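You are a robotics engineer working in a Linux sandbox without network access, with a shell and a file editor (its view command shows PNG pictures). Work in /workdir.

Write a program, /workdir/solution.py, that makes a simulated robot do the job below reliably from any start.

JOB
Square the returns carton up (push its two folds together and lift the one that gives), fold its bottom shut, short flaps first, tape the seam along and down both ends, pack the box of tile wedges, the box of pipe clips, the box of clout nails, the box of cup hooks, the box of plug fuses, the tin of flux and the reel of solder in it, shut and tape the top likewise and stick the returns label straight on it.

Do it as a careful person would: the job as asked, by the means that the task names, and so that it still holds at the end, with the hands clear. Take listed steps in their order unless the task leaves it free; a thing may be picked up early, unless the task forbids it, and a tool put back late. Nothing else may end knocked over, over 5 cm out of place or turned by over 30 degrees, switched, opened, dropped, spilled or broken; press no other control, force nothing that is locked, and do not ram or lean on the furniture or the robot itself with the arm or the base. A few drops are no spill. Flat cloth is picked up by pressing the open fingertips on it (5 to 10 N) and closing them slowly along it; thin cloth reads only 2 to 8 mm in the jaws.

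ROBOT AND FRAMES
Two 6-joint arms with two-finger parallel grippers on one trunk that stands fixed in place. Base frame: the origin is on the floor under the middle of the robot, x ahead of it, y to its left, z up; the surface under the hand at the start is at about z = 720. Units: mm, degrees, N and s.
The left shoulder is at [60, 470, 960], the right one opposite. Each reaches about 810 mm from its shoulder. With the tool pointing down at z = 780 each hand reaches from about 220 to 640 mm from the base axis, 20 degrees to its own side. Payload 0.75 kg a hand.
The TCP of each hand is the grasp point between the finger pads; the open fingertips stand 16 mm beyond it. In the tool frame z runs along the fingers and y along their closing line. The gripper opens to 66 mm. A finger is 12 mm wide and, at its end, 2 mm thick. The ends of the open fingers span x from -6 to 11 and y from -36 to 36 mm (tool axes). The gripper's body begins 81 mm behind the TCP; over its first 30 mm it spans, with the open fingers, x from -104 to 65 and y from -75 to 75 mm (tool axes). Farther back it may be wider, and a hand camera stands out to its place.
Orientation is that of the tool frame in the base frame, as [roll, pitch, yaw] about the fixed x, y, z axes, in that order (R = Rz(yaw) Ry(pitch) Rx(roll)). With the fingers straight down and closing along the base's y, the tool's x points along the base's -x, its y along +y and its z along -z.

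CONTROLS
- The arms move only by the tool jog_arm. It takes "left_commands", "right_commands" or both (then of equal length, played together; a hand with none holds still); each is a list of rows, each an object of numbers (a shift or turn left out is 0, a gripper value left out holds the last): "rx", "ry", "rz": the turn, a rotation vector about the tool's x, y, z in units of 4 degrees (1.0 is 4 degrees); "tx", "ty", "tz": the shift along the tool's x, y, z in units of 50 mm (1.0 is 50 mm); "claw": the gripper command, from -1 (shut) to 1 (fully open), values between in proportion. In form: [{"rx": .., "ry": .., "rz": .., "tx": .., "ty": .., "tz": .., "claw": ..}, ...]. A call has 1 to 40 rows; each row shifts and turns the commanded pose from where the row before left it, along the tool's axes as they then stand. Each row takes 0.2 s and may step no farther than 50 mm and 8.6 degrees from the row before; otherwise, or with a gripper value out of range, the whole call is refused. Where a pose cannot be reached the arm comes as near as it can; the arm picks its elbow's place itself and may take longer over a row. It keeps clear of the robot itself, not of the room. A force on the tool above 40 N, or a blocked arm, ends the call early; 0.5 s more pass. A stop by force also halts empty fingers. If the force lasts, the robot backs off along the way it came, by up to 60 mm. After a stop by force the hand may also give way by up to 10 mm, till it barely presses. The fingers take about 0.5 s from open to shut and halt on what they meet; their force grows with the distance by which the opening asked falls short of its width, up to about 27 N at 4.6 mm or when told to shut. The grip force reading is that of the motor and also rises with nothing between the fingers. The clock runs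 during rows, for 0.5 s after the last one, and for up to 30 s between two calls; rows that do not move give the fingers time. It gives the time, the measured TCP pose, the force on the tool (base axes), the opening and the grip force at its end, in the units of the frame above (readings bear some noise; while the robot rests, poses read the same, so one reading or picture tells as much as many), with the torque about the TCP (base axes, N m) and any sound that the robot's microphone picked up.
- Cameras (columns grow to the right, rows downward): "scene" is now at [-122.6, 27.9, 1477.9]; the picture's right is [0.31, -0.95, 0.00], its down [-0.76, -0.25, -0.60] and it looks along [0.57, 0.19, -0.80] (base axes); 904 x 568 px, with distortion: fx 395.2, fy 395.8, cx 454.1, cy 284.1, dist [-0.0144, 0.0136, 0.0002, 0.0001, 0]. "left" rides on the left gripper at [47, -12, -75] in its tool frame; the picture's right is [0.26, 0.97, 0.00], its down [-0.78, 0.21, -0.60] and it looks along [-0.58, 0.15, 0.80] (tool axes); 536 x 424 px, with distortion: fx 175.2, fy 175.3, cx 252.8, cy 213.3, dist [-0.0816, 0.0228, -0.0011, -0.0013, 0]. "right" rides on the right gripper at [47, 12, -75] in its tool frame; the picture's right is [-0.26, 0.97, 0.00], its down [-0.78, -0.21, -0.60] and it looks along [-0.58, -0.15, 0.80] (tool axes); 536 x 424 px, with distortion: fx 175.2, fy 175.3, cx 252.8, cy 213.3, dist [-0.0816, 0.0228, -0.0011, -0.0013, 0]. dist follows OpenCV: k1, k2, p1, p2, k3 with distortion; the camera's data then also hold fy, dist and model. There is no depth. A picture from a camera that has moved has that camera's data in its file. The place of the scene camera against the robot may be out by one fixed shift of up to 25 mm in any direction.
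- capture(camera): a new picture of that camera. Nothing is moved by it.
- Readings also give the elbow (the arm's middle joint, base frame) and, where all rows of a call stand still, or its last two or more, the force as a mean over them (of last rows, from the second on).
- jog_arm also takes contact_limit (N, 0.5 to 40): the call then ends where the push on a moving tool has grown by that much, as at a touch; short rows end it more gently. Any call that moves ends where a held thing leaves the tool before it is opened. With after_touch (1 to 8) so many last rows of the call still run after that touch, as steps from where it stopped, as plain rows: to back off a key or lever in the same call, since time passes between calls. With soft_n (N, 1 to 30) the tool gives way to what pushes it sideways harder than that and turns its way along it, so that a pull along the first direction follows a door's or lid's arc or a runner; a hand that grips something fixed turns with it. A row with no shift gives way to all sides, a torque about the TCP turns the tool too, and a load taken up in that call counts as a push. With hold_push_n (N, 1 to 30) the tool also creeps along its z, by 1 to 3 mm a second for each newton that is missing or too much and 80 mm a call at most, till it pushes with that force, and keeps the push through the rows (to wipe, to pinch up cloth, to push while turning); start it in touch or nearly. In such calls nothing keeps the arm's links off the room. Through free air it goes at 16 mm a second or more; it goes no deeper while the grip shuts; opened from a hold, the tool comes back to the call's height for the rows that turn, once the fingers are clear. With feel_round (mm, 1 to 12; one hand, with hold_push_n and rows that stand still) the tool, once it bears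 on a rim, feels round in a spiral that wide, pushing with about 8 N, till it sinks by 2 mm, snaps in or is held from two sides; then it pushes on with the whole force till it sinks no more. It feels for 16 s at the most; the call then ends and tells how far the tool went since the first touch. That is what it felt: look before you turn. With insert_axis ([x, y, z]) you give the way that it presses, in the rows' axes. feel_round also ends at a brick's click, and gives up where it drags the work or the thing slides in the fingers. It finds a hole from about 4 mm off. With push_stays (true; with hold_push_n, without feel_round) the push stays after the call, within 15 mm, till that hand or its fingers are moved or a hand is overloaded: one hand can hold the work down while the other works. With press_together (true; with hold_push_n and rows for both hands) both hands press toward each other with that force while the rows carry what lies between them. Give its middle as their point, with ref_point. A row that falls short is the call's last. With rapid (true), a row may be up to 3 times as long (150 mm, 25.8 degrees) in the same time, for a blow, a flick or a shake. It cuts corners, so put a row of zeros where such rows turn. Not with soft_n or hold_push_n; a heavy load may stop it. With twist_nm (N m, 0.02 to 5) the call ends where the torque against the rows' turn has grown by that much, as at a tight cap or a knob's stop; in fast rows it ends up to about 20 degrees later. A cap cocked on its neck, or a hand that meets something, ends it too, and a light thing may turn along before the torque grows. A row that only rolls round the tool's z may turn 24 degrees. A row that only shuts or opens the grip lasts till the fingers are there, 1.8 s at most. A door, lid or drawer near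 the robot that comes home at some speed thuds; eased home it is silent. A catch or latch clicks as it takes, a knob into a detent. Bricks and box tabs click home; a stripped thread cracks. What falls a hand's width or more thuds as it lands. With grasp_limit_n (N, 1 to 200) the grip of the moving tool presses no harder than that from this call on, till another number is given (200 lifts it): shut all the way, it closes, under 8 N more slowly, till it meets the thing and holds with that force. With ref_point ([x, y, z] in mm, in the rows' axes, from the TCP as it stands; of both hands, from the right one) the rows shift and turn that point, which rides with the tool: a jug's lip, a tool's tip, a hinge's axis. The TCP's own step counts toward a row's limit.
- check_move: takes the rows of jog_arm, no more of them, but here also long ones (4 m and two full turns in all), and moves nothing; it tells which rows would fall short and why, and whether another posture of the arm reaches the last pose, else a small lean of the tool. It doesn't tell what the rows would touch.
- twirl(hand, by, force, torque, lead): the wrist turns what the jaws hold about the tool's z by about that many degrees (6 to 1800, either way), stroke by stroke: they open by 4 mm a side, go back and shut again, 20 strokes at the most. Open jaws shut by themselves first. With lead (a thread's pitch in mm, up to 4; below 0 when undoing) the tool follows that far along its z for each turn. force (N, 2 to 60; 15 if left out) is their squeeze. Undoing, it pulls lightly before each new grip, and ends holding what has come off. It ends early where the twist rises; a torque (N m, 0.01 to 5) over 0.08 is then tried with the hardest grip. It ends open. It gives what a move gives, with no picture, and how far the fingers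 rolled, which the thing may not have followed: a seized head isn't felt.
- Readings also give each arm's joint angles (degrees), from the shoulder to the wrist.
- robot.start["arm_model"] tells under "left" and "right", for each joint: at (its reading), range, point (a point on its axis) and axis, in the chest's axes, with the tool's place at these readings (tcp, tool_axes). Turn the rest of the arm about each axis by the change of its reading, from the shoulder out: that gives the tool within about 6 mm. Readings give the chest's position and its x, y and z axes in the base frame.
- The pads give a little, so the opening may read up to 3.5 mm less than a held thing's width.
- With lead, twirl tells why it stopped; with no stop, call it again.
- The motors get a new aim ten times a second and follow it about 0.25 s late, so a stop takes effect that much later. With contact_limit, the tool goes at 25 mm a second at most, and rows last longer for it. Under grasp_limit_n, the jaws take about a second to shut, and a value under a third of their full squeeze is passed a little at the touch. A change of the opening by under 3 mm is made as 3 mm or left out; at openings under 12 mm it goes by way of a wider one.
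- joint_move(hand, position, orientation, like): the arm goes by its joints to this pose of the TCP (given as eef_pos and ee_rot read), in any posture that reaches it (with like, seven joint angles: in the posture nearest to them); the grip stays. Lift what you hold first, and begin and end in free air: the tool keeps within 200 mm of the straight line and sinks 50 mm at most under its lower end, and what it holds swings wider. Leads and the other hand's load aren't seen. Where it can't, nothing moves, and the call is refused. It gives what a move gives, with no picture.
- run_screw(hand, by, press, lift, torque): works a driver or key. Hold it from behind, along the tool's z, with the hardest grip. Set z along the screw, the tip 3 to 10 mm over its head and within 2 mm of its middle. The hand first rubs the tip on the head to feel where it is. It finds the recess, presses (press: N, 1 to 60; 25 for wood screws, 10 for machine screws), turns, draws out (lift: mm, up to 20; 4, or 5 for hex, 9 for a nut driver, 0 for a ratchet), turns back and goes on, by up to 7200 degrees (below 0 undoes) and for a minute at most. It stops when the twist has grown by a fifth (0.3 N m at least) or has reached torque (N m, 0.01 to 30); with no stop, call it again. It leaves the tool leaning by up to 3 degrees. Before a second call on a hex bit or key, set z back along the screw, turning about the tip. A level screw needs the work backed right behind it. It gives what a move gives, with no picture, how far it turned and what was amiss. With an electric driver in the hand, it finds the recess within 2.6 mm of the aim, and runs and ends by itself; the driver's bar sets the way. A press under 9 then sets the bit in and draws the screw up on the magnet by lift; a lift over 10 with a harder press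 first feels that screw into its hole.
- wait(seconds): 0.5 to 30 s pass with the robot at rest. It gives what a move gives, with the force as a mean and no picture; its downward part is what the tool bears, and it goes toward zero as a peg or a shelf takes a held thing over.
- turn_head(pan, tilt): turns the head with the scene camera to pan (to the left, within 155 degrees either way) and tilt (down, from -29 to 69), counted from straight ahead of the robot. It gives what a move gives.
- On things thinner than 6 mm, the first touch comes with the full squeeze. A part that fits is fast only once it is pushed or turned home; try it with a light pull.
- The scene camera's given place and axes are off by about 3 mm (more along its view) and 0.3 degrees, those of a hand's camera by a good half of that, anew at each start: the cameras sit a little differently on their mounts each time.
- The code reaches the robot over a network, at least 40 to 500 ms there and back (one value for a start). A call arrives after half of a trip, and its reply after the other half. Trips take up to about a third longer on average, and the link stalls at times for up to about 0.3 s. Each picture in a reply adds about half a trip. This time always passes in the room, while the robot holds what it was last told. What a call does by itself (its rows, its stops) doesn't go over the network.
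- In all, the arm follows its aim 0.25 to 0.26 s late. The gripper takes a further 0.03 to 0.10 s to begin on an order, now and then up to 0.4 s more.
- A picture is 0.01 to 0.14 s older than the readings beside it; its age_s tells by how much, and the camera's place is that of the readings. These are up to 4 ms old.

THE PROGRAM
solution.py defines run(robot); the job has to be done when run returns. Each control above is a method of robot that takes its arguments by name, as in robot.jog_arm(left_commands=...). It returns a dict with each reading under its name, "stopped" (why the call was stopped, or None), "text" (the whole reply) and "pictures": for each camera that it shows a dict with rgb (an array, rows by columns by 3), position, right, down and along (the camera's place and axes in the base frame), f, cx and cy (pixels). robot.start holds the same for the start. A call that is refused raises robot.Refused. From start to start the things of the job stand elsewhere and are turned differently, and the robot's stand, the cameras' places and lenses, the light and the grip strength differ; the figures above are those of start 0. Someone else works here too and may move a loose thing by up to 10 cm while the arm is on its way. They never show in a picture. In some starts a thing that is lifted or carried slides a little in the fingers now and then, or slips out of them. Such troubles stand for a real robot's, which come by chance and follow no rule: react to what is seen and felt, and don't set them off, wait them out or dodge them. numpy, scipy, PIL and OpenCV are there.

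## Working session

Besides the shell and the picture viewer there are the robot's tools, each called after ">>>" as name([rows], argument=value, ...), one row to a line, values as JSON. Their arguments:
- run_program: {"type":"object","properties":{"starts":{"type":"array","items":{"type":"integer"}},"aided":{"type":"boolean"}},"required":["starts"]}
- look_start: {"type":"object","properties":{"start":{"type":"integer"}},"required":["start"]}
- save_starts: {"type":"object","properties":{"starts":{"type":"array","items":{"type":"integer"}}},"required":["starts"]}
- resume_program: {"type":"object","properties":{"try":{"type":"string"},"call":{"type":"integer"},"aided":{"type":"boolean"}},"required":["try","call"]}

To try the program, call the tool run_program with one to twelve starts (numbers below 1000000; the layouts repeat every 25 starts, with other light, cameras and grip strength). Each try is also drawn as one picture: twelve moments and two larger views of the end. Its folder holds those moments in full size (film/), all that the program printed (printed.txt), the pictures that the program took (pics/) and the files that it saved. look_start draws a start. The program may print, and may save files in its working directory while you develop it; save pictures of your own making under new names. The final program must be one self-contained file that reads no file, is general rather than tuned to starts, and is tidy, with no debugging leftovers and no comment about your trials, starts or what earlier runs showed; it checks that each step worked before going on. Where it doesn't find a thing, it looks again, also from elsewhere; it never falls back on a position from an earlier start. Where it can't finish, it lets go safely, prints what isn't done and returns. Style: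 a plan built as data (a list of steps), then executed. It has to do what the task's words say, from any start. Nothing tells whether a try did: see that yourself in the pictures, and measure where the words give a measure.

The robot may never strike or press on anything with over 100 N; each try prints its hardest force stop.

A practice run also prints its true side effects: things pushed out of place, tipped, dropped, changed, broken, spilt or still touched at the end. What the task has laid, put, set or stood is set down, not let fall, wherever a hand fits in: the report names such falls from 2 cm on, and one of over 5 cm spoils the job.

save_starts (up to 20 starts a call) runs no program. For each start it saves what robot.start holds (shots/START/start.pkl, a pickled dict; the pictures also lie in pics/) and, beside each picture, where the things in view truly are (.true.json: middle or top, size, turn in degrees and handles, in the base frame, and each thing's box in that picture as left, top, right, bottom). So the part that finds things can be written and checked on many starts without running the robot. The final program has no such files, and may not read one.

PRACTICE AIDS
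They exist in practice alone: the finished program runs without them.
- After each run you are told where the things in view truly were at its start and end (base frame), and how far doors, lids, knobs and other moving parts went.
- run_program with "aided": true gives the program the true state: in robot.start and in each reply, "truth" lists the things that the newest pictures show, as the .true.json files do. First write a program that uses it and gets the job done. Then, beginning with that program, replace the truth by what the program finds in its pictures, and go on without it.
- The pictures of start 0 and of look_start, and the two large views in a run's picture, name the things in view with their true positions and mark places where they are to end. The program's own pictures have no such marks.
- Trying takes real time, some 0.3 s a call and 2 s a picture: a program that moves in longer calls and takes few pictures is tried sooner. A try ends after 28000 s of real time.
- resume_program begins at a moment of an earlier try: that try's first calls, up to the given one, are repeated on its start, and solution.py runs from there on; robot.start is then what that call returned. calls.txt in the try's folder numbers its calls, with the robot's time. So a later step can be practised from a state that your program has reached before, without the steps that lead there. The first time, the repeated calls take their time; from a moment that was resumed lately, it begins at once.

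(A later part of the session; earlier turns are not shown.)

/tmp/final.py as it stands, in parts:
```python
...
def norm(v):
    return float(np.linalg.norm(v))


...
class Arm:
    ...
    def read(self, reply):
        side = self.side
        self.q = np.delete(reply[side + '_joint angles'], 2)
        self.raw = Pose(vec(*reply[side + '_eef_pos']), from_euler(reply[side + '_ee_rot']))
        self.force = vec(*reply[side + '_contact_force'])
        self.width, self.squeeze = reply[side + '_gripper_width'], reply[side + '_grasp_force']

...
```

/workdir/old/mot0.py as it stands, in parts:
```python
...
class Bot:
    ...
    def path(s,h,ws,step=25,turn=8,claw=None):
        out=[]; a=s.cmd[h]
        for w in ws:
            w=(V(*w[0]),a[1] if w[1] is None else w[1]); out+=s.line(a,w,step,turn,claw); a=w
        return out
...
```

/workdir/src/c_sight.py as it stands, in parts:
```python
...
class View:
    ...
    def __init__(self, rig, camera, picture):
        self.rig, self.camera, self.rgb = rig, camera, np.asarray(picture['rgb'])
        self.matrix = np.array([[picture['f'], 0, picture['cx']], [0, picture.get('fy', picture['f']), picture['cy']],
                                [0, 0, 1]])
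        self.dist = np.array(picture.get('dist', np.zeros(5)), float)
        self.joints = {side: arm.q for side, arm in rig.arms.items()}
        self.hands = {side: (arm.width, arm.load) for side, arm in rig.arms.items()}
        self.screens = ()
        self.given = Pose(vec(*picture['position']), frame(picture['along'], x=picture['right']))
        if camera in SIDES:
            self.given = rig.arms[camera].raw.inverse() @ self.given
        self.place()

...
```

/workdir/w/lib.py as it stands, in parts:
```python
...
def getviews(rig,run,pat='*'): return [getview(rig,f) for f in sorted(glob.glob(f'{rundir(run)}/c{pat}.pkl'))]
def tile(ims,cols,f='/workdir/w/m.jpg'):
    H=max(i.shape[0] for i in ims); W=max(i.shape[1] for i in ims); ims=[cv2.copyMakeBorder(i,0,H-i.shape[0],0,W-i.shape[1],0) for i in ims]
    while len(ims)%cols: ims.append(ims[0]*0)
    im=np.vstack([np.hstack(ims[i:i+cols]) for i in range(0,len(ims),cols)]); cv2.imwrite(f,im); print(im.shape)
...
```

View /workdir/runs/122_start284/film.png

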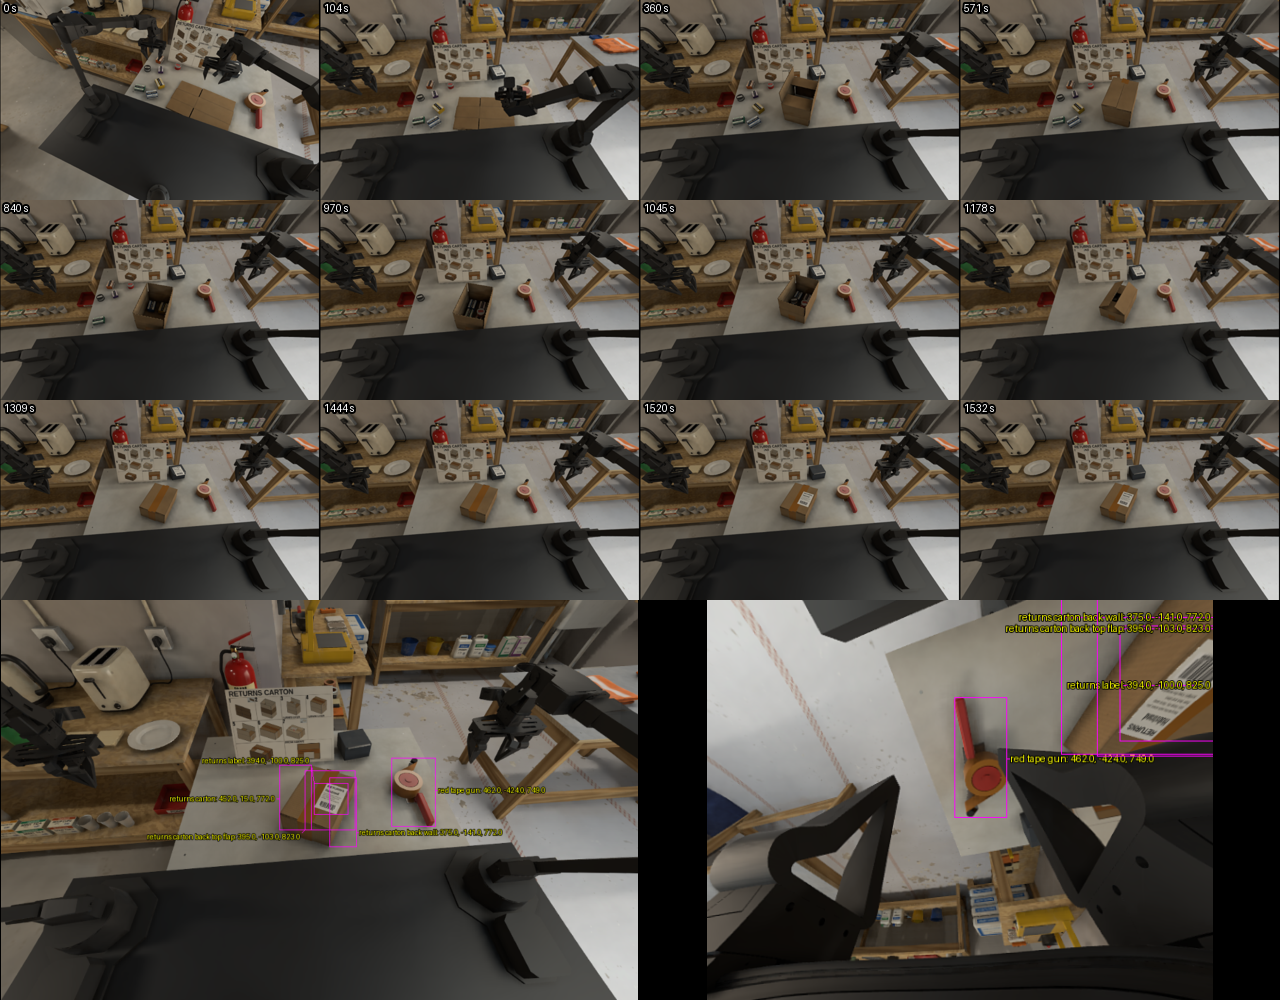

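```bash
cd /workdir; cat > w/vf.py <<'Q'
# vf.py RUN starts.. : proof pictures of final-build runs -> w/m.jpg
import sys,glob,json,os,cv2,numpy as np
def load(f):
    d=json.load(open(f[:-4]+'.json')); d['f_']=f; d['n']=int(os.path.basename(f)[:3]); d['cam']=f[:-4].split('_')[-1]; return d
def zoom(d,P,width,px):
    p=np.array(d['position']); R=np.array([d['right'],d['down'],d['along']]); P=np.array(P,float)
    a=(P-p)/np.linalg.norm(P-p); r=np.cross(a,[0,0,1]); r/=np.linalg.norm(r); dn=np.cross(a,r); t=np.linspace(-width/2,width/2,px)
    L=((P+t[None,:,None]*r+t[:,None,None]*dn)-p)@R.T
    fx=d.get('f') or d['fx']; K=np.array([[fx,0,d['cx']],[0,d.get('fy',fx),d['cy']],[0,0,1]])
    uv=cv2.projectPoints(L.reshape(-1,3),np.zeros(3),np.zeros(3),K,np.array(d['dist'],float))[0].reshape(px,px,2).astype(np.float32)
    im=cv2.remap(cv2.imread(d['f_']),uv[...,0],uv[...,1],cv2.INTER_CUBIC); im=(255*np.clip(im/np.percentile(im,99),0,1)**0.8).astype(np.uint8); return im
rows=[]; px=212
for s in sys.argv[2:]:
    D=[load(f) for f in sorted(glob.glob(f'/workdir/runs/{sys.argv[1]}_start{s}/pics/*.png'))]
    def aimed(d,P):
        v=np.array(P)-d['position']; return v@d['along']/np.linalg.norm(v)>0.93 and np.linalg.norm(v)<330 and v[0]<-30
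    iso=[i for i in range(30,len(D)-1) if D[i]['cam']=='right' and D[i-1]['cam']=='scene' and D[i+1]['cam']=='scene']
    lastleft=max(i for i,d in enumerate(D) if d['cam']=='left')
    bot=[i for i in iso if i<lastleft and aimed(D[i],(504,-97,880))][-1]; top=[i for i in iso if i>lastleft and aimed(D[i],(518,-111,795))][-1]
    hand=[i for i in range(bot+1,top) if D[i]['cam']!='scene']; guns=[i for i in hand if D[i]['position'][1]<-300]
    pk=[i for i in hand if i not in guns][-1]; pk=next(i for i in range(pk,top) if D[i]['cam']=='scene'); last=max(i for i,d in enumerate(D) if d['cam']=='scene')
    row=[(bot-1,(380,-62,860),330),(bot,(504,-97,870),220),(bot+2,(345,-25,800),330),(pk,(350,-25,800),330),(top,(518,-111,785),220),(last,(410,-55,790),330)]
    ims=[zoom(D[i],P,w,px) for i,P,w in row]
    for im,(i,_,_) in zip(ims,row): cv2.putText(im,f"{s}:{D[i]['n']}{D[i]['cam'][0]}",(3,14),0,0.5,(0,255,255),1)
    rows.append(np.hstack(ims))
cv2.imwrite('/workdir/w/m.jpg',np.vstack(rows),[1,92])
Q
python3 w/vf.py 122 280 281 282 283 284 285 && cp w/m.jpg w/m1.jpg && python3 w/vf.py 122 286 287 288 290 291 293 && cp w/m.jpg w/m2.jpg
```

```text
(no output)
```

View /workdir/w/m1.jpg

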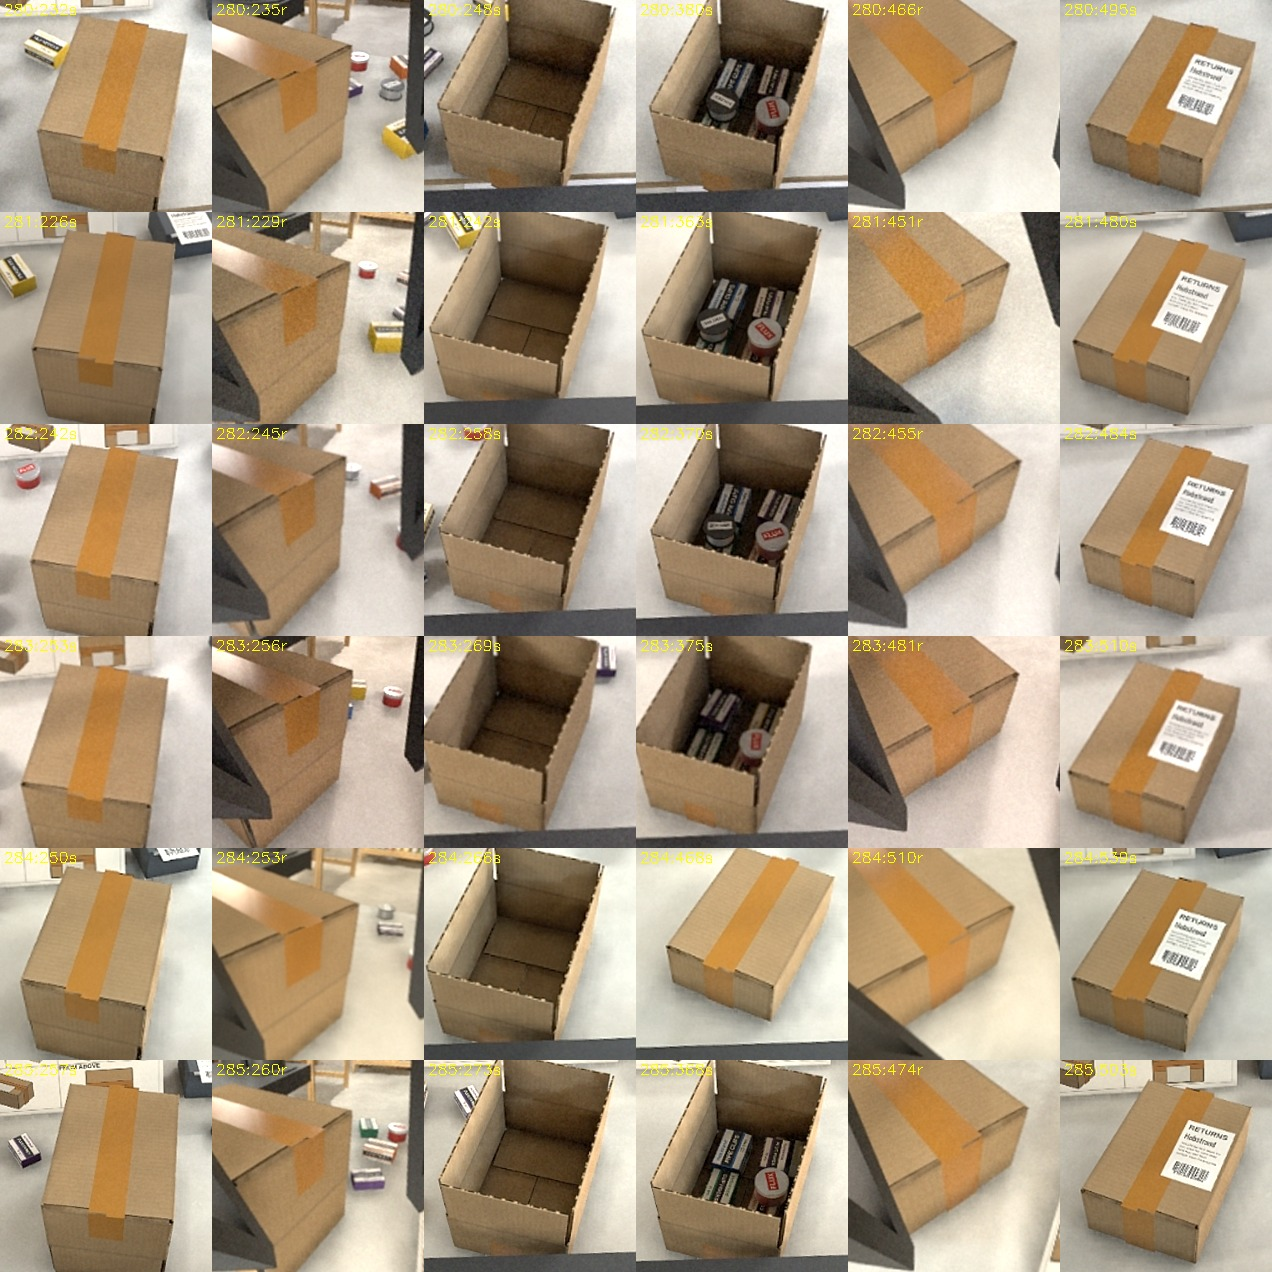

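View /workdir/w/m2.jpg

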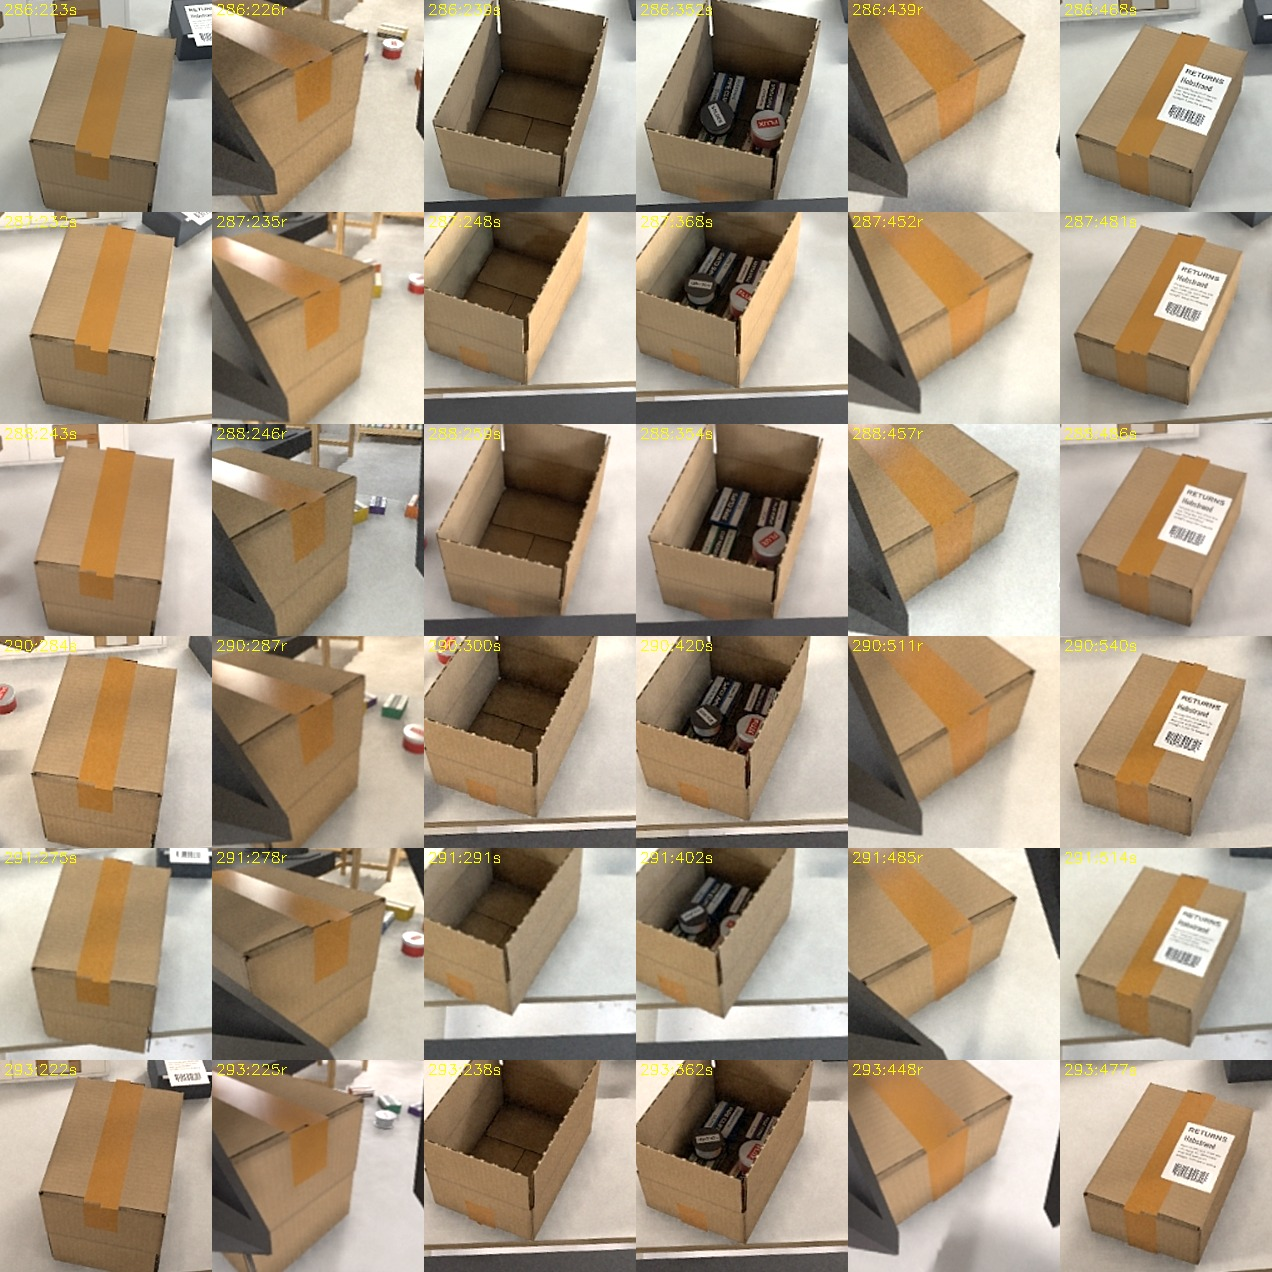

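```bash
cd /workdir; cat > w/vg.py <<'Q'
exec(open('/workdir/w/vf.py').read().split('rows=[]')[0])
ims=[]; fin=[]
for s in sys.argv[2:]:
    D=[load(f) for f in sorted(glob.glob(f'/workdir/runs/{sys.argv[1]}_start{s}/pics/*.png'))]
    sc=[d for d in D if d['cam']=='scene']; trip=[i for i in range(len(D)-2) if all(D[i+k]['cam']=='scene' for k in range(3)) and D[i+2]['n']-D[i]['n']==2]
    d=D[trip[-2]] if 0 else None
    lastleft=max(i for i,d in enumerate(D) if d['cam']=='left'); d=D[next(i for i in trip if i>lastleft and D[i]['n']>D[lastleft]['n']+15)]
    im=zoom(d,(412,-55,790),300,212); cv2.putText(im,f"{s}:{d['n']}",(3,14),0,0.5,(0,255,255),1); ims.append(im)
    im=cv2.resize(cv2.imread(sc[-1]['f_'])[130:400,210:690],(424,238)); im=(255*(im/255.)**0.75).astype(np.uint8); cv2.putText(im,s,(3,14),0,0.5,(0,255,255),1); fin.append(im)
cv2.imwrite('/workdir/w/m.jpg',np.vstack([np.hstack(ims[i:i+6]) for i in (0,6)]+[np.hstack(fin[i:i+3]) for i in (0,3,6,9)]),[1,90])
Q
python3 w/vg.py 122 280 281 282 283 284 285 286 287 288 290 291 293
```

```text
(no output)
```

View /workdir/w/m.jpg

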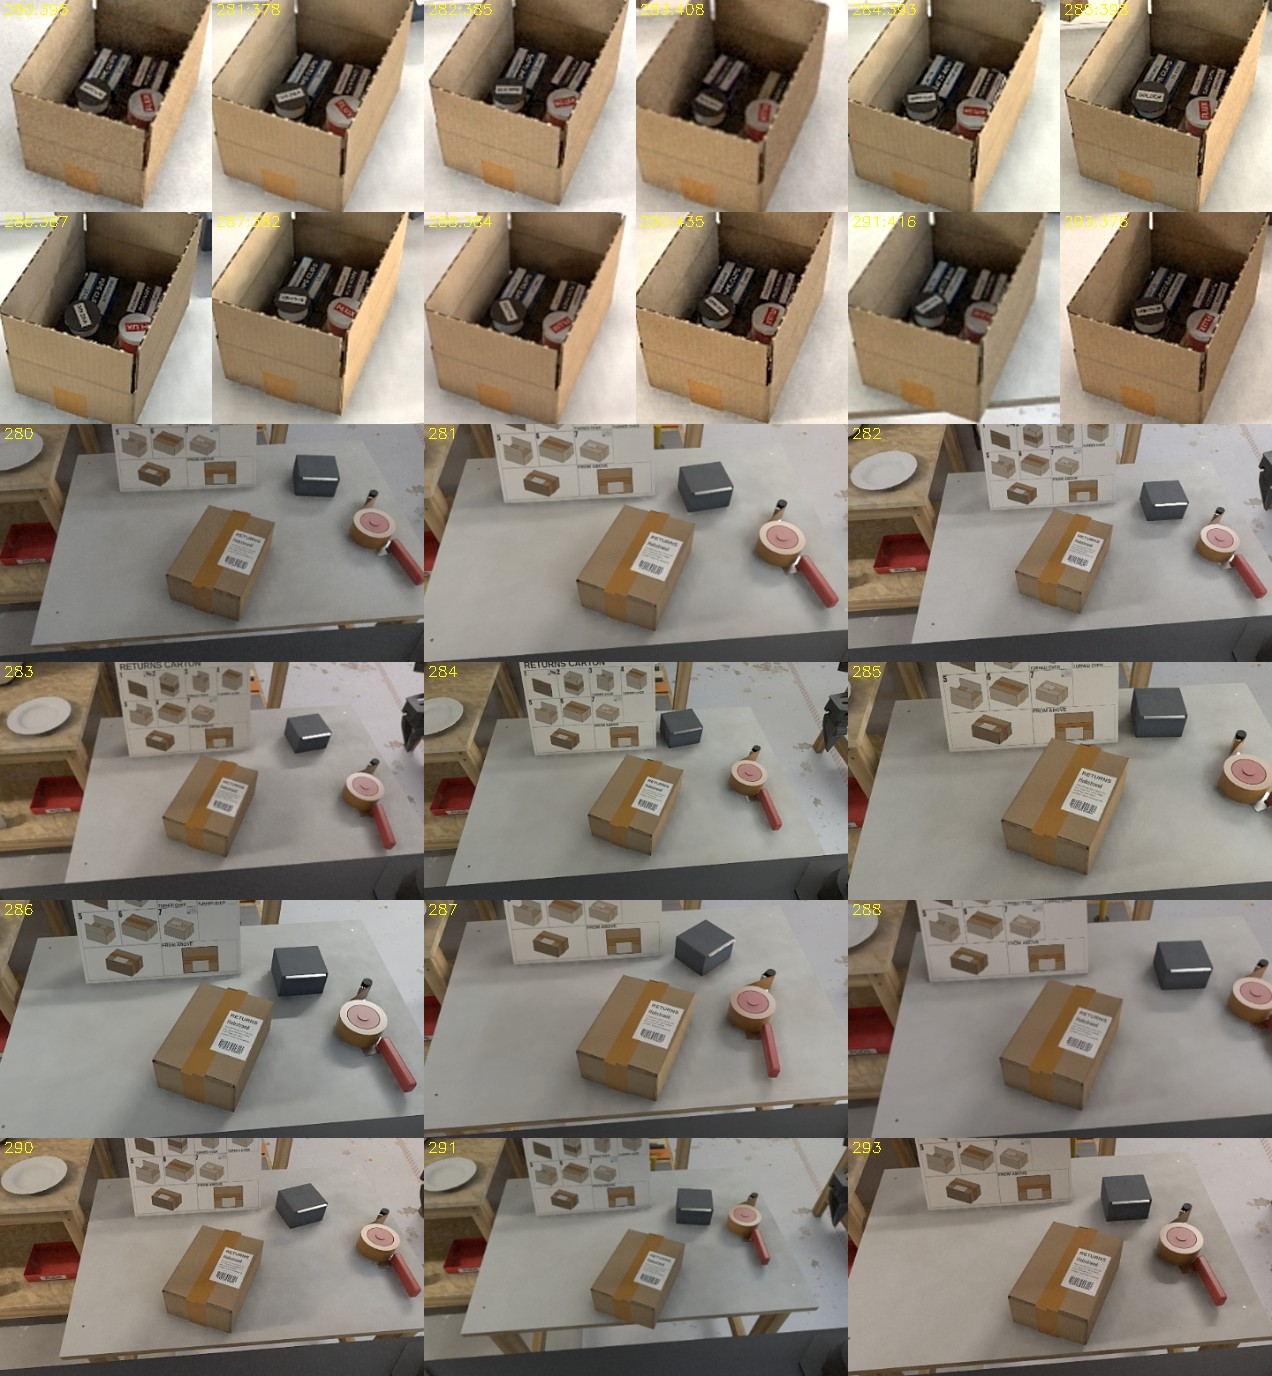

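>>> run_program(starts=[295,296,297,298,299,300,301,302,303,304,314,319])

```text
start 295: the program ran to its end; ended at 1371 s after 439 calls; force stops 0; side effects: none; picture: runs/123_start295/film.png
truly, at the start (base frame, mm): returns carton middle [329.0, 11.0, 722.0], turned -88.0 degrees; box of tile wedges middle [434.0, 236.0, 738.0], turned 92.0 degrees; returns carton inside top [285.0, 9.0, 808.0], turned -88.0 degrees; box of pipe clips middle [295.0, 248.0, 737.0], turned -156.0 degrees; box of clout nails middle [416.0, 351.0, 736.0], turned -171.0 degrees; box of cup hooks middle [307.0, 368.0, 734.0], turned -60.0 degrees; box of plug fuses middle [552.0, 350.0, 731.0], turned 67.0 degrees; tin of flux middle [569.0, 253.0, 737.0], turned -105.0 degrees; reel of solder middle [589.0, 110.0, 734.0], turned 4.0 degrees; returns label middle [712.0, -249.0, 795.0], turned -87.0 degrees; returns carton front bottom flap middle [236.0, 7.0, 722.0], turned to 0.0 degrees (shut 90.0, open 0.0); returns carton back bottom flap middle [242.0, -163.0, 732.0], turned to 0.0 degrees (shut 90.0, open 0.0); returns carton left bottom flap middle [238.0, 42.0, 729.0], turned to 0.0 degrees (shut 90.0, open 0.0); returns carton back wall middle [336.0, -159.0, 732.0], turned to 178.0 degrees (shut 90.0, open 0.0); returns carton left wall middle [328.0, 46.0, 729.0], turned to 2.0 degrees (shut 90.0, open 0.0); returns carton front top flap middle [423.0, 14.0, 722.0], turned to 0.0 degrees (shut 90.0, open 0.0)
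truly, at the end (base frame, mm): returns carton middle [450.0, 20.0, 772.0], turned -28.0 degrees; reel of solder middle [433.0, -26.0, 767.0], turned 10.0 degrees; returns label middle [394.0, -94.0, 825.0], turned -117.0 degrees; red tape gun middle [539.0, -420.0, 749.0], turned 14.0 degrees; returns carton back wall middle [375.0, -137.0, 772.0], turned to 92.2 degrees (shut 90.0, open 0.0); returns carton back top flap middle [395.0, -99.0, 823.0], turned to 90.0 degrees (shut 90.0, open 0.0)
truly, parts that move: returns carton front bottom flap turns from 90 (shut) to 0 (open) degrees: 0 at the start, -1.5 to 90.3 on the way, 90 at the end; returns carton back bottom flap turns from 90 (shut) to 0 (open) degrees: 0 at the start, -2.7 to 90.3 on the way, 90 at the end; returns carton left bottom flap turns from 90 (shut) to 0 (open) degrees: 0 at the start, 0 to 146.5 on the way, 89.7 at the end; returns carton back wall turns from 90 (shut) to 0 (open) degrees: 178 at the start, 45 to 178 on the way, 92.2 at the end; returns carton left wall turns from 90 (shut) to 0 (open) degrees: 2 at the start, 2 to 135 on the way, 87.8 at the end; returns carton front top flap turns from 90 (shut) to 0 (open) degrees: 0 at the start, -0.1 to 90.4 on the way, 90.2 at the end; returns carton left top flap turns from 90 (shut) to 0 (open) degrees: 0 at the start, 0 to 158.2 on the way, 96.6 at the end; returns carton back top flap turns from 90 (shut) to 0 (open) degrees: 0 at the start, -0.8 to 90.3 on the way, 90 at the end
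lay the flat carton where it can open: the flat carton does not lie where it can be opened
pack the box of clout nails: the box of clout nails is not where it was
The job is done.

start 296: the program ran to its end; ended at 1410 s after 456 calls; force stops 1, the hardest at 40 N; side effects: none; picture: runs/123_start296/film.png
truly, at the start (base frame, mm): returns carton middle [307.0, -8.0, 722.0], turned -81.0 degrees; box of tile wedges middle [490.0, 319.0, 738.0], turned 22.0 degrees; returns carton inside top [263.0, -15.0, 808.0], turned -81.0 degrees; box of pipe clips middle [307.0, 271.0, 737.0], turned -166.0 degrees; box of clout nails middle [350.0, 359.0, 736.0], turned -95.0 degrees; box of cup hooks middle [274.0, 368.0, 734.0], turned -71.0 degrees; box of plug fuses middle [610.0, 153.0, 731.0], turned 16.0 degrees; tin of flux middle [597.0, 298.0, 737.0], turned -162.0 degrees; reel of solder middle [485.0, 209.0, 734.0], turned 25.0 degrees; returns label middle [711.0, -259.0, 795.0], turned -77.0 degrees; returns carton left wall middle [301.0, 27.0, 729.0], turned to 2.0 degrees (shut 90.0, open 0.0); returns carton left top flap middle [390.0, 41.0, 729.0], turned to 0.0 degrees (shut 90.0, open 0.0); returns carton front top flap middle [400.0, 7.0, 722.0], turned to 0.0 degrees (shut 90.0, open 0.0); returns carton back wall middle [334.0, -176.0, 732.0], turned to 178.0 degrees (shut 90.0, open 0.0); returns carton back top flap middle [427.0, -160.0, 732.0], turned to 0.0 degrees (shut 90.0, open 0.0); returns carton left bottom flap middle [212.0, 12.0, 729.0], turned to 0.0 degrees (shut 90.0, open 0.0)
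truly, at the end (base frame, mm): returns carton middle [454.0, 22.0, 772.0], turned -27.0 degrees; reel of solder middle [442.0, -22.0, 767.0], turned 18.0 degrees; returns label middle [396.0, -93.0, 825.0], turned -117.0 degrees; red tape gun middle [476.0, -346.0, 749.0], turned -9.0 degrees; returns carton back wall middle [381.0, -135.0, 772.0], turned to 92.3 degrees (shut 90.0, open 0.0); returns carton back top flap middle [401.0, -97.0, 823.0], turned to 90.1 degrees (shut 90.0, open 0.0)
truly, parts that move: returns carton left wall turns from 90 (shut) to 0 (open) degrees: 2 at the start, 2 to 135 on the way, 87.7 at the end; returns carton left top flap turns from 90 (shut) to 0 (open) degrees: 0 at the start, 0 to 154 on the way, 94 at the end; returns carton front top flap turns from 90 (shut) to 0 (open) degrees: 0 at the start, 0 to 90.4 on the way, 90.2 at the end; returns carton back wall turns from 90 (shut) to 0 (open) degrees: 178 at the start, 45 to 178 on the way, 92.3 at the end; returns carton back top flap turns from 90 (shut) to 0 (open) degrees: 0 at the start, -0.9 to 90.4 on the way, 90.1 at the end; returns carton left bottom flap turns from 90 (shut) to 0 (open) degrees: 0 at the start, 0 to 146.2 on the way, 89.7 at the end; returns carton back bottom flap turns from 90 (shut) to 0 (open) degrees: 0 at the start, -7.1 to 90.3 on the way, 90 at the end; returns carton front bottom flap turns from 90 (shut) to 0 (open) degrees: 0 at the start, -1.5 to 90.3 on the way, 90 at the end
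tape the top: stopped in row 1 (right hand): the force on the tool passed its limit at 40 N (the readings are from after the stop); the commanded pose is now the measured one
The job is done.

start 297: the program ran to its end; ended at 1337 s after 430 calls; force stops 0; side effects: none; picture: runs/123_start297/film.png
truly, at the start (base frame, mm): returns carton middle [390.0, 25.0, 722.0], turned -90.0 degrees; box of tile wedges middle [628.0, 104.0, 738.0], turned 7.0 degrees; returns carton inside top [345.0, 25.0, 808.0], turned -90.0 degrees; box of pipe clips middle [264.0, 228.0, 737.0], turned 49.0 degrees; box of clout nails middle [357.0, 407.0, 736.0], turned -176.0 degrees; box of cup hooks middle [274.0, 394.0, 734.0], turned 108.0 degrees; box of plug fuses middle [506.0, 284.0, 731.0], turned 103.0 degrees; tin of flux middle [501.0, 398.0, 737.0], turned 55.0 degrees; reel of solder middle [628.0, 247.0, 734.0], turned -166.0 degrees; returns label middle [615.0, -295.0, 795.0], turned -90.0 degrees; returns carton back bottom flap middle [296.0, -145.0, 732.0], turned to 0.0 degrees (shut 90.0, open 0.0); returns carton front bottom flap middle [296.0, 25.0, 722.0], turned to 0.0 degrees (shut 90.0, open 0.0); returns carton left bottom flap middle [300.0, 60.0, 729.0], turned to 0.0 degrees (shut 90.0, open 0.0); returns carton back wall middle [390.0, -145.0, 732.0], turned to 178.0 degrees (shut 90.0, open 0.0); returns carton left wall middle [390.0, 60.0, 729.0], turned to 2.0 degrees (shut 90.0, open 0.0); returns carton back top flap middle [484.0, -145.0, 732.0], turned to 0.0 degrees (shut 90.0, open 0.0)
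truly, at the end (base frame, mm): returns carton middle [459.0, 14.0, 772.0], turned -29.0 degrees; reel of solder middle [443.0, -28.0, 767.0], turned 172.0 degrees; returns label middle [401.0, -103.0, 825.0], turned -119.0 degrees; red tape gun middle [427.0, -424.0, 749.0], turned 7.0 degrees; returns carton back wall middle [381.0, -142.0, 772.0], turned to 92.2 degrees (shut 90.0, open 0.0); returns carton back top flap middle [402.0, -104.0, 823.0], turned to 90.1 degrees (shut 90.0, open 0.0)
truly, parts that move: returns carton back bottom flap turns from 90 (shut) to 0 (open) degrees: 0 at the start, -5.9 to 90.3 on the way, 90 at the end; returns carton front bottom flap turns from 90 (shut) to 0 (open) degrees: 0 at the start, -1.5 to 90.4 on the way, 90 at the end; returns carton left bottom flap turns from 90 (shut) to 0 (open) degrees: 0 at the start, 0 to 146.6 on the way, 89.7 at the end; returns carton back wall turns from 90 (shut) to 0 (open) degrees: 178 at the start, 45 to 178 on the way, 92.2 at the end; returns carton left wall turns from 90 (shut) to 0 (open) degrees: 2 at the start, 2 to 135 on the way, 87.8 at the end; returns carton back top flap turns from 90 (shut) to 0 (open) degrees: 0 at the start, -0.1 to 90.3 on the way, 90.1 at the end; returns carton left top flap turns from 90 (shut) to 0 (open) degrees: 0 at the start, 0 to 154.4 on the way, 94.2 at the end; returns carton front top flap turns from 90 (shut) to 0 (open) degrees: 0 at the start, 0 to 90.4 on the way, 90.2 at the end
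The job is done.

start 298: the program ran to its end; ended at 1522 s after 503 calls; force stops 0; side effects: none; picture: runs/123_start298/film.png
truly, at the start (base frame, mm): returns carton middle [397.0, -17.0, 722.0], turned -95.0 degrees; box of tile wedges middle [330.0, 373.0, 738.0], turned 72.0 degrees; returns carton inside top [353.0, -13.0, 808.0], turned -95.0 degrees; box of pipe clips middle [264.0, 270.0, 737.0], turned -27.0 degrees; box of clout nails middle [363.0, 238.0, 736.0], turned 118.0 degrees; box of cup hooks middle [581.0, 244.0, 734.0], turned -53.0 degrees; box of plug fuses middle [478.0, 239.0, 731.0], turned -150.0 degrees; tin of flux middle [522.0, 341.0, 737.0], turned 135.0 degrees; reel of solder middle [615.0, 60.0, 734.0], turned 101.0 degrees; returns label middle [638.0, -261.0, 795.0], turned -89.0 degrees; returns carton front bottom flap middle [304.0, -9.0, 722.0], turned to 0.0 degrees (shut 90.0, open 0.0); returns carton left bottom flap middle [310.0, 26.0, 729.0], turned to 0.0 degrees (shut 90.0, open 0.0); returns carton back bottom flap middle [289.0, -178.0, 732.0], turned to 0.0 degrees (shut 90.0, open 0.0); returns carton left wall middle [400.0, 18.0, 729.0], turned to 2.0 degrees (shut 90.0, open 0.0); returns carton back wall middle [382.0, -186.0, 732.0], turned to 178.0 degrees (shut 90.0, open 0.0); returns carton left top flap middle [490.0, 10.0, 729.0], turned to 0.0 degrees (shut 90.0, open 0.0)
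truly, at the end (base frame, mm): returns carton middle [455.0, 16.0, 772.0], turned -27.0 degrees; reel of solder middle [439.0, -27.0, 767.0], turned 110.0 degrees; returns label middle [400.0, -100.0, 825.0], turned -117.0 degrees; red tape gun middle [440.0, -377.0, 749.0], turned -2.0 degrees; returns carton back wall middle [381.0, -142.0, 772.0], turned to 92.2 degrees (shut 90.0, open 0.0); returns carton back top flap middle [401.0, -103.0, 823.0], turned to 90.0 degrees (shut 90.0, open 0.0)
truly, parts that move: returns carton front bottom flap turns from 90 (shut) to 0 (open) degrees: 0 at the start, -1.5 to 90.3 on the way, 90 at the end; returns carton left bottom flap turns from 90 (shut) to 0 (open) degrees: 0 at the start, 0 to 144.7 on the way, 89.7 at the end; returns carton back bottom flap turns from 90 (shut) to 0 (open) degrees: 0 at the start, -4.5 to 90.3 on the way, 90 at the end; returns carton left wall turns from 90 (shut) to 0 (open) degrees: 2 at the start, 2 to 135 on the way, 87.8 at the end; returns carton back wall turns from 90 (shut) to 0 (open) degrees: 178 at the start, 45 to 178 on the way, 92.2 at the end; returns carton left top flap turns from 90 (shut) to 0 (open) degrees: 0 at the start, 0 to 151.2 on the way, 92 at the end; returns carton front top flap turns from 90 (shut) to 0 (open) degrees: 0 at the start, 0 to 90.3 on the way, 90.2 at the end; returns carton back top flap turns from 90 (shut) to 0 (open) degrees: 0 at the start, 0 to 90.3 on the way, 90 at the end
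tape the top: the tape does not run down the far end
The job is done.

start 299: the program ran to its end; ended at 1457 s after 485 calls; force stops 0; side effects: none; picture: runs/123_start299/film.png
truly, at the start (base frame, mm): returns carton middle [370.0, -33.0, 722.0], turned -103.0 degrees; box of tile wedges middle [571.0, 1.0, 738.0], turned 155.0 degrees; returns carton inside top [327.0, -23.0, 808.0], turned -103.0 degrees; box of pipe clips middle [235.0, 214.0, 737.0], turned -99.0 degrees; box of clout nails middle [431.0, 156.0, 736.0], turned 48.0 degrees; box of cup hooks middle [240.0, 308.0, 734.0], turned -21.0 degrees; box of plug fuses middle [569.0, 111.0, 731.0], turned -104.0 degrees; tin of flux middle [587.0, 187.0, 737.0], turned 177.0 degrees; reel of solder middle [549.0, 264.0, 734.0], turned 111.0 degrees; returns label middle [548.0, -317.0, 795.0], turned -58.0 degrees; returns carton back wall middle [333.0, -199.0, 732.0], turned to 178.0 degrees (shut 90.0, open 0.0); returns carton back top flap middle [425.0, -219.0, 732.0], turned to 0.0 degrees (shut 90.0, open 0.0); returns carton front top flap middle [462.0, -53.0, 722.0], turned to 0.0 degrees (shut 90.0, open 0.0); returns carton left wall middle [378.0, 1.0, 729.0], turned to 2.0 degrees (shut 90.0, open 0.0); returns carton left top flap middle [466.0, -18.0, 729.0], turned to 0.0 degrees (shut 90.0, open 0.0); returns carton back bottom flap middle [242.0, -179.0, 732.0], turned to 0.0 degrees (shut 90.0, open 0.0)
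truly, at the end (base frame, mm): returns carton middle [457.0, 17.0, 772.0], turned -28.0 degrees; reel of solder middle [439.0, -24.0, 772.0], turned 108.0 degrees; returns label middle [399.0, -99.0, 825.0], turned -117.0 degrees; red tape gun middle [353.0, -498.0, 749.0], turned 4.0 degrees; label feeder middle [570.0, -303.0, 757.0], turned -58.0 degrees; returns carton back wall middle [382.0, -140.0, 772.0], turned to 92.3 degrees (shut 90.0, open 0.0); returns carton back top flap middle [402.0, -101.0, 823.0], turned to 90.1 degrees (shut 90.0, open 0.0)
truly, parts that move: returns carton back wall turns from 90 (shut) to 0 (open) degrees: 178 at the start, 45 to 178 on the way, 92.3 at the end; returns carton back top flap turns from 90 (shut) to 0 (open) degrees: 0 at the start, -0.8 to 90.3 on the way, 90.1 at the end; returns carton front top flap turns from 90 (shut) to 0 (open) degrees: 0 at the start, -0.2 to 90.4 on the way, 90.2 at the end; returns carton left wall turns from 90 (shut) to 0 (open) degrees: 2 at the start, 2 to 135 on the way, 87.7 at the end; returns carton left top flap turns from 90 (shut) to 0 (open) degrees: 0 at the start, 0 to 156.1 on the way, 95.3 at the end; returns carton back bottom flap turns from 90 (shut) to 0 (open) degrees: 0 at the start, -7.8 to 90.3 on the way, 90 at the end; returns carton left bottom flap turns from 90 (shut) to 0 (open) degrees: 0 at the start, 0 to 150.1 on the way, 89.7 at the end; returns carton front bottom flap turns from 90 (shut) to 0 (open) degrees: 0 at the start, -1.5 to 90.3 on the way, 90 at the end
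clear the working room: the box of clout nails is not where it was
The job is done.

start 300: the program ran to its end; ended at 1097 s after 351 calls; force stops 0; side effects: returns solder on the floor; picture: runs/123_start300/film.png
truly, at the start (base frame, mm): returns carton middle [318.0, -11.0, 722.0], turned -79.0 degrees; box of tile wedges middle [567.0, 162.0, 738.0], turned 11.0 degrees; returns carton inside top [274.0, -20.0, 808.0], turned -79.0 degrees; box of pipe clips middle [280.0, 210.0, 737.0], turned 10.0 degrees; box of clout nails middle [457.0, 198.0, 736.0], turned 13.0 degrees; box of cup hooks middle [284.0, 342.0, 734.0], turned -62.0 degrees; box of plug fuses middle [534.0, -17.0, 731.0], turned -28.0 degrees; tin of flux middle [488.0, 361.0, 737.0], turned 29.0 degrees; reel of solder middle [594.0, 268.0, 734.0], turned -48.0 degrees; returns label middle [708.0, -230.0, 795.0], turned -99.0 degrees; returns carton left wall middle [311.0, 23.0, 729.0], turned to 2.0 degrees (shut 90.0, open 0.0); returns carton left top flap middle [399.0, 41.0, 729.0], turned to 0.0 degrees (shut 90.0, open 0.0); returns carton left bottom flap middle [223.0, 6.0, 729.0], turned to 0.0 degrees (shut 90.0, open 0.0); returns carton front bottom flap middle [226.0, -29.0, 722.0], turned to 0.0 degrees (shut 90.0, open 0.0); returns carton front top flap middle [410.0, 7.0, 722.0], turned to 0.0 degrees (shut 90.0, open 0.0); returns carton back wall middle [351.0, -178.0, 732.0], turned to 178.0 degrees (shut 90.0, open 0.0)
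truly, at the end (base frame, mm): returns carton middle [367.0, 58.0, 772.0], turned -19.0 degrees; box of tile wedges middle [394.0, -88.0, 745.0], turned -18.0 degrees; returns carton inside top [338.0, -24.0, 728.0], turned -19.0 degrees; box of pipe clips middle [415.0, -9.0, 744.0], turned 160.0 degrees; box of clout nails middle [322.0, -59.0, 742.0], turned -19.0 degrees; box of cup hooks middle [345.0, 14.0, 740.0], turned -18.0 degrees; box of plug fuses middle [384.0, -74.0, 774.0], turned -16.0 degrees; tin of flux middle [328.0, -66.0, 774.0], turned 32.0 degrees; returns label middle [708.0, -230.0, 795.0], turned -99.0 degrees; red tape gun middle [461.0, -399.0, 749.0], turned 18.0 degrees; returns carton back top flap middle [315.0, -108.0, 866.0], turned to 0.2 degrees (shut 90.0, open 0.0)
truly, parts that move: returns carton left wall turns from 90 (shut) to 0 (open) degrees: 2 at the start, 2 to 135 on the way, 87.7 at the end; returns carton left top flap turns from 90 (shut) to 0 (open) degrees: 0 at the start, 0 to 0 on the way, 0 at the end; returns carton left bottom flap turns from 90 (shut) to 0 (open) degrees: 0 at the start, 0 to 144.1 on the way, 89.9 at the end; returns carton front bottom flap turns from 90 (shut) to 0 (open) degrees: 0 at the start, -1.5 to 90.3 on the way, 90.2 at the end; returns carton front top flap turns from 90 (shut) to 0 (open) degrees: 0 at the start, 0 to 0.3 on the way, 0.3 at the end; returns carton back wall turns from 90 (shut) to 0 (open) degrees: 178 at the start, 45 to 178 on the way, 92.3 at the end; returns carton back bottom flap turns from 90 (shut) to 0 (open) degrees: 0 at the start, -2.7 to 90.3 on the way, 90 at the end; returns carton back top flap turns from 90 (shut) to 0 (open) degrees: 0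 at the start, -0.7 to 1.7 on the way, 0.2 at the end
pack the reel of solder: stopped in row 14 (left hand): the held thing left the tool; the commanded pose is now the measured one
pack the reel of solder: no hand can bring the reel of solder into the carton
pack the reel of solder: no hand can bring the reel of solder into the carton
pack the reel of solder: no hand can bring the reel of solder into the carton
pack the reel of solder: no hand can bring the reel of solder into the carton
pack the reel of solder: no hand can bring the reel of solder into the carton
pack the reel of solder: no hand can bring the reel of solder into the carton
pack the reel of solder: no hand can bring the reel of solder into the carton
Not done: pack the reel of solder; slide the carton clear of the robot; fold the top shut; tape the top; stick the label on; press the label down; leave the tape gun in its place

start 301: the program ran to its end; ended at 1576 s after 477 calls; force stops 0; side effects: none; picture: runs/123_start301/film.png
truly, at the start (base frame, mm): returns carton middle [350.0, -133.0, 722.0], turned -90.0 degrees; box of tile wedges middle [618.0, 193.0, 738.0], turned 79.0 degrees; returns carton inside top [305.0, -133.0, 808.0], turned -90.0 degrees; box of pipe clips middle [267.0, 169.0, 737.0], turned 97.0 degrees; box of clout nails middle [582.0, -34.0, 736.0], turned 42.0 degrees; box of cup hooks middle [373.0, 196.0, 734.0], turned 40.0 degrees; box of plug fuses middle [477.0, 251.0, 731.0], turned -128.0 degrees; tin of flux middle [318.0, 57.0, 737.0], turned 131.0 degrees; reel of solder middle [390.0, 280.0, 734.0], turned -3.0 degrees; returns label middle [676.0, -369.0, 795.0], turned -117.0 degrees; returns carton left wall middle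 [349.0, -98.0, 729.0], turned to 2.0 degrees (shut 90.0, open 0.0); returns carton left bottom flap middle [260.0, -98.0, 729.0], turned to 0.0 degrees (shut 90.0, open 0.0); returns carton front bottom flap middle [256.0, -133.0, 722.0], turned to 0.0 degrees (shut 90.0, open 0.0); returns carton left top flap middle [439.0, -97.0, 729.0], turned to 0.0 degrees (shut 90.0, open 0.0); returns carton front top flap middle [443.0, -132.0, 722.0], turned to 0.0 degrees (shut 90.0, open 0.0); returns carton back wall middle [351.0, -303.0, 732.0], turned to 178.0 degrees (shut 90.0, open 0.0)
truly, at the end (base frame, mm): returns carton middle [451.0, 21.0, 772.0], turned -28.0 degrees; reel of solder middle [430.0, -26.0, 771.0], turned -2.0 degrees; returns label middle [396.0, -95.0, 825.0], turned -117.0 degrees; red tape gun middle [413.0, -495.0, 749.0], turned 22.0 degrees; returns carton back wall middle [376.0, -135.0, 772.0], turned to 92.3 degrees (shut 90.0, open 0.0); returns carton back top flap middle [396.0, -97.0, 823.0], turned to 90.1 degrees (shut 90.0, open 0.0)
truly, parts that move: returns carton left wall turns from 90 (shut) to 0 (open) degrees: 2 at the start, 2 to 135 on the way, 87.7 at the end; returns carton left bottom flap turns from 90 (shut) to 0 (open) degrees: 0 at the start, 0 to 146.5 on the way, 89.8 at the end; returns carton front bottom flap turns from 90 (shut) to 0 (open) degrees: 0 at the start, -1.5 to 90.3 on the way, 90 at the end; returns carton left top flap turns from 90 (shut) to 0 (open) degrees: 0 at the start, 0 to 155.1 on the way, 94.5 at the end; returns carton front top flap turns from 90 (shut) to 0 (open) degrees: 0 at the start, 0 to 90.4 on the way, 90.2 at the end; returns carton back wall turns from 90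 (shut) to 0 (open) degrees: 178 at the start, 45 to 178 on the way, 92.3 at the end; returns carton back bottom flap turns from 90 (shut) to 0 (open) degrees: 0 at the start, -2.6 to 90.3 on the way, 90 at the end; returns carton back top flap turns from 90 (shut) to 0 (open) degrees: 0 at the start, -1.7 to 90.3 on the way, 90.1 at the end
clear the working room: the box of pipe clips is not where it was
The job is done.

start 302: the program ran to its end; ended at 1709 s after 628 calls; force stops 0; side effects: none; picture: runs/123_start302/film.png
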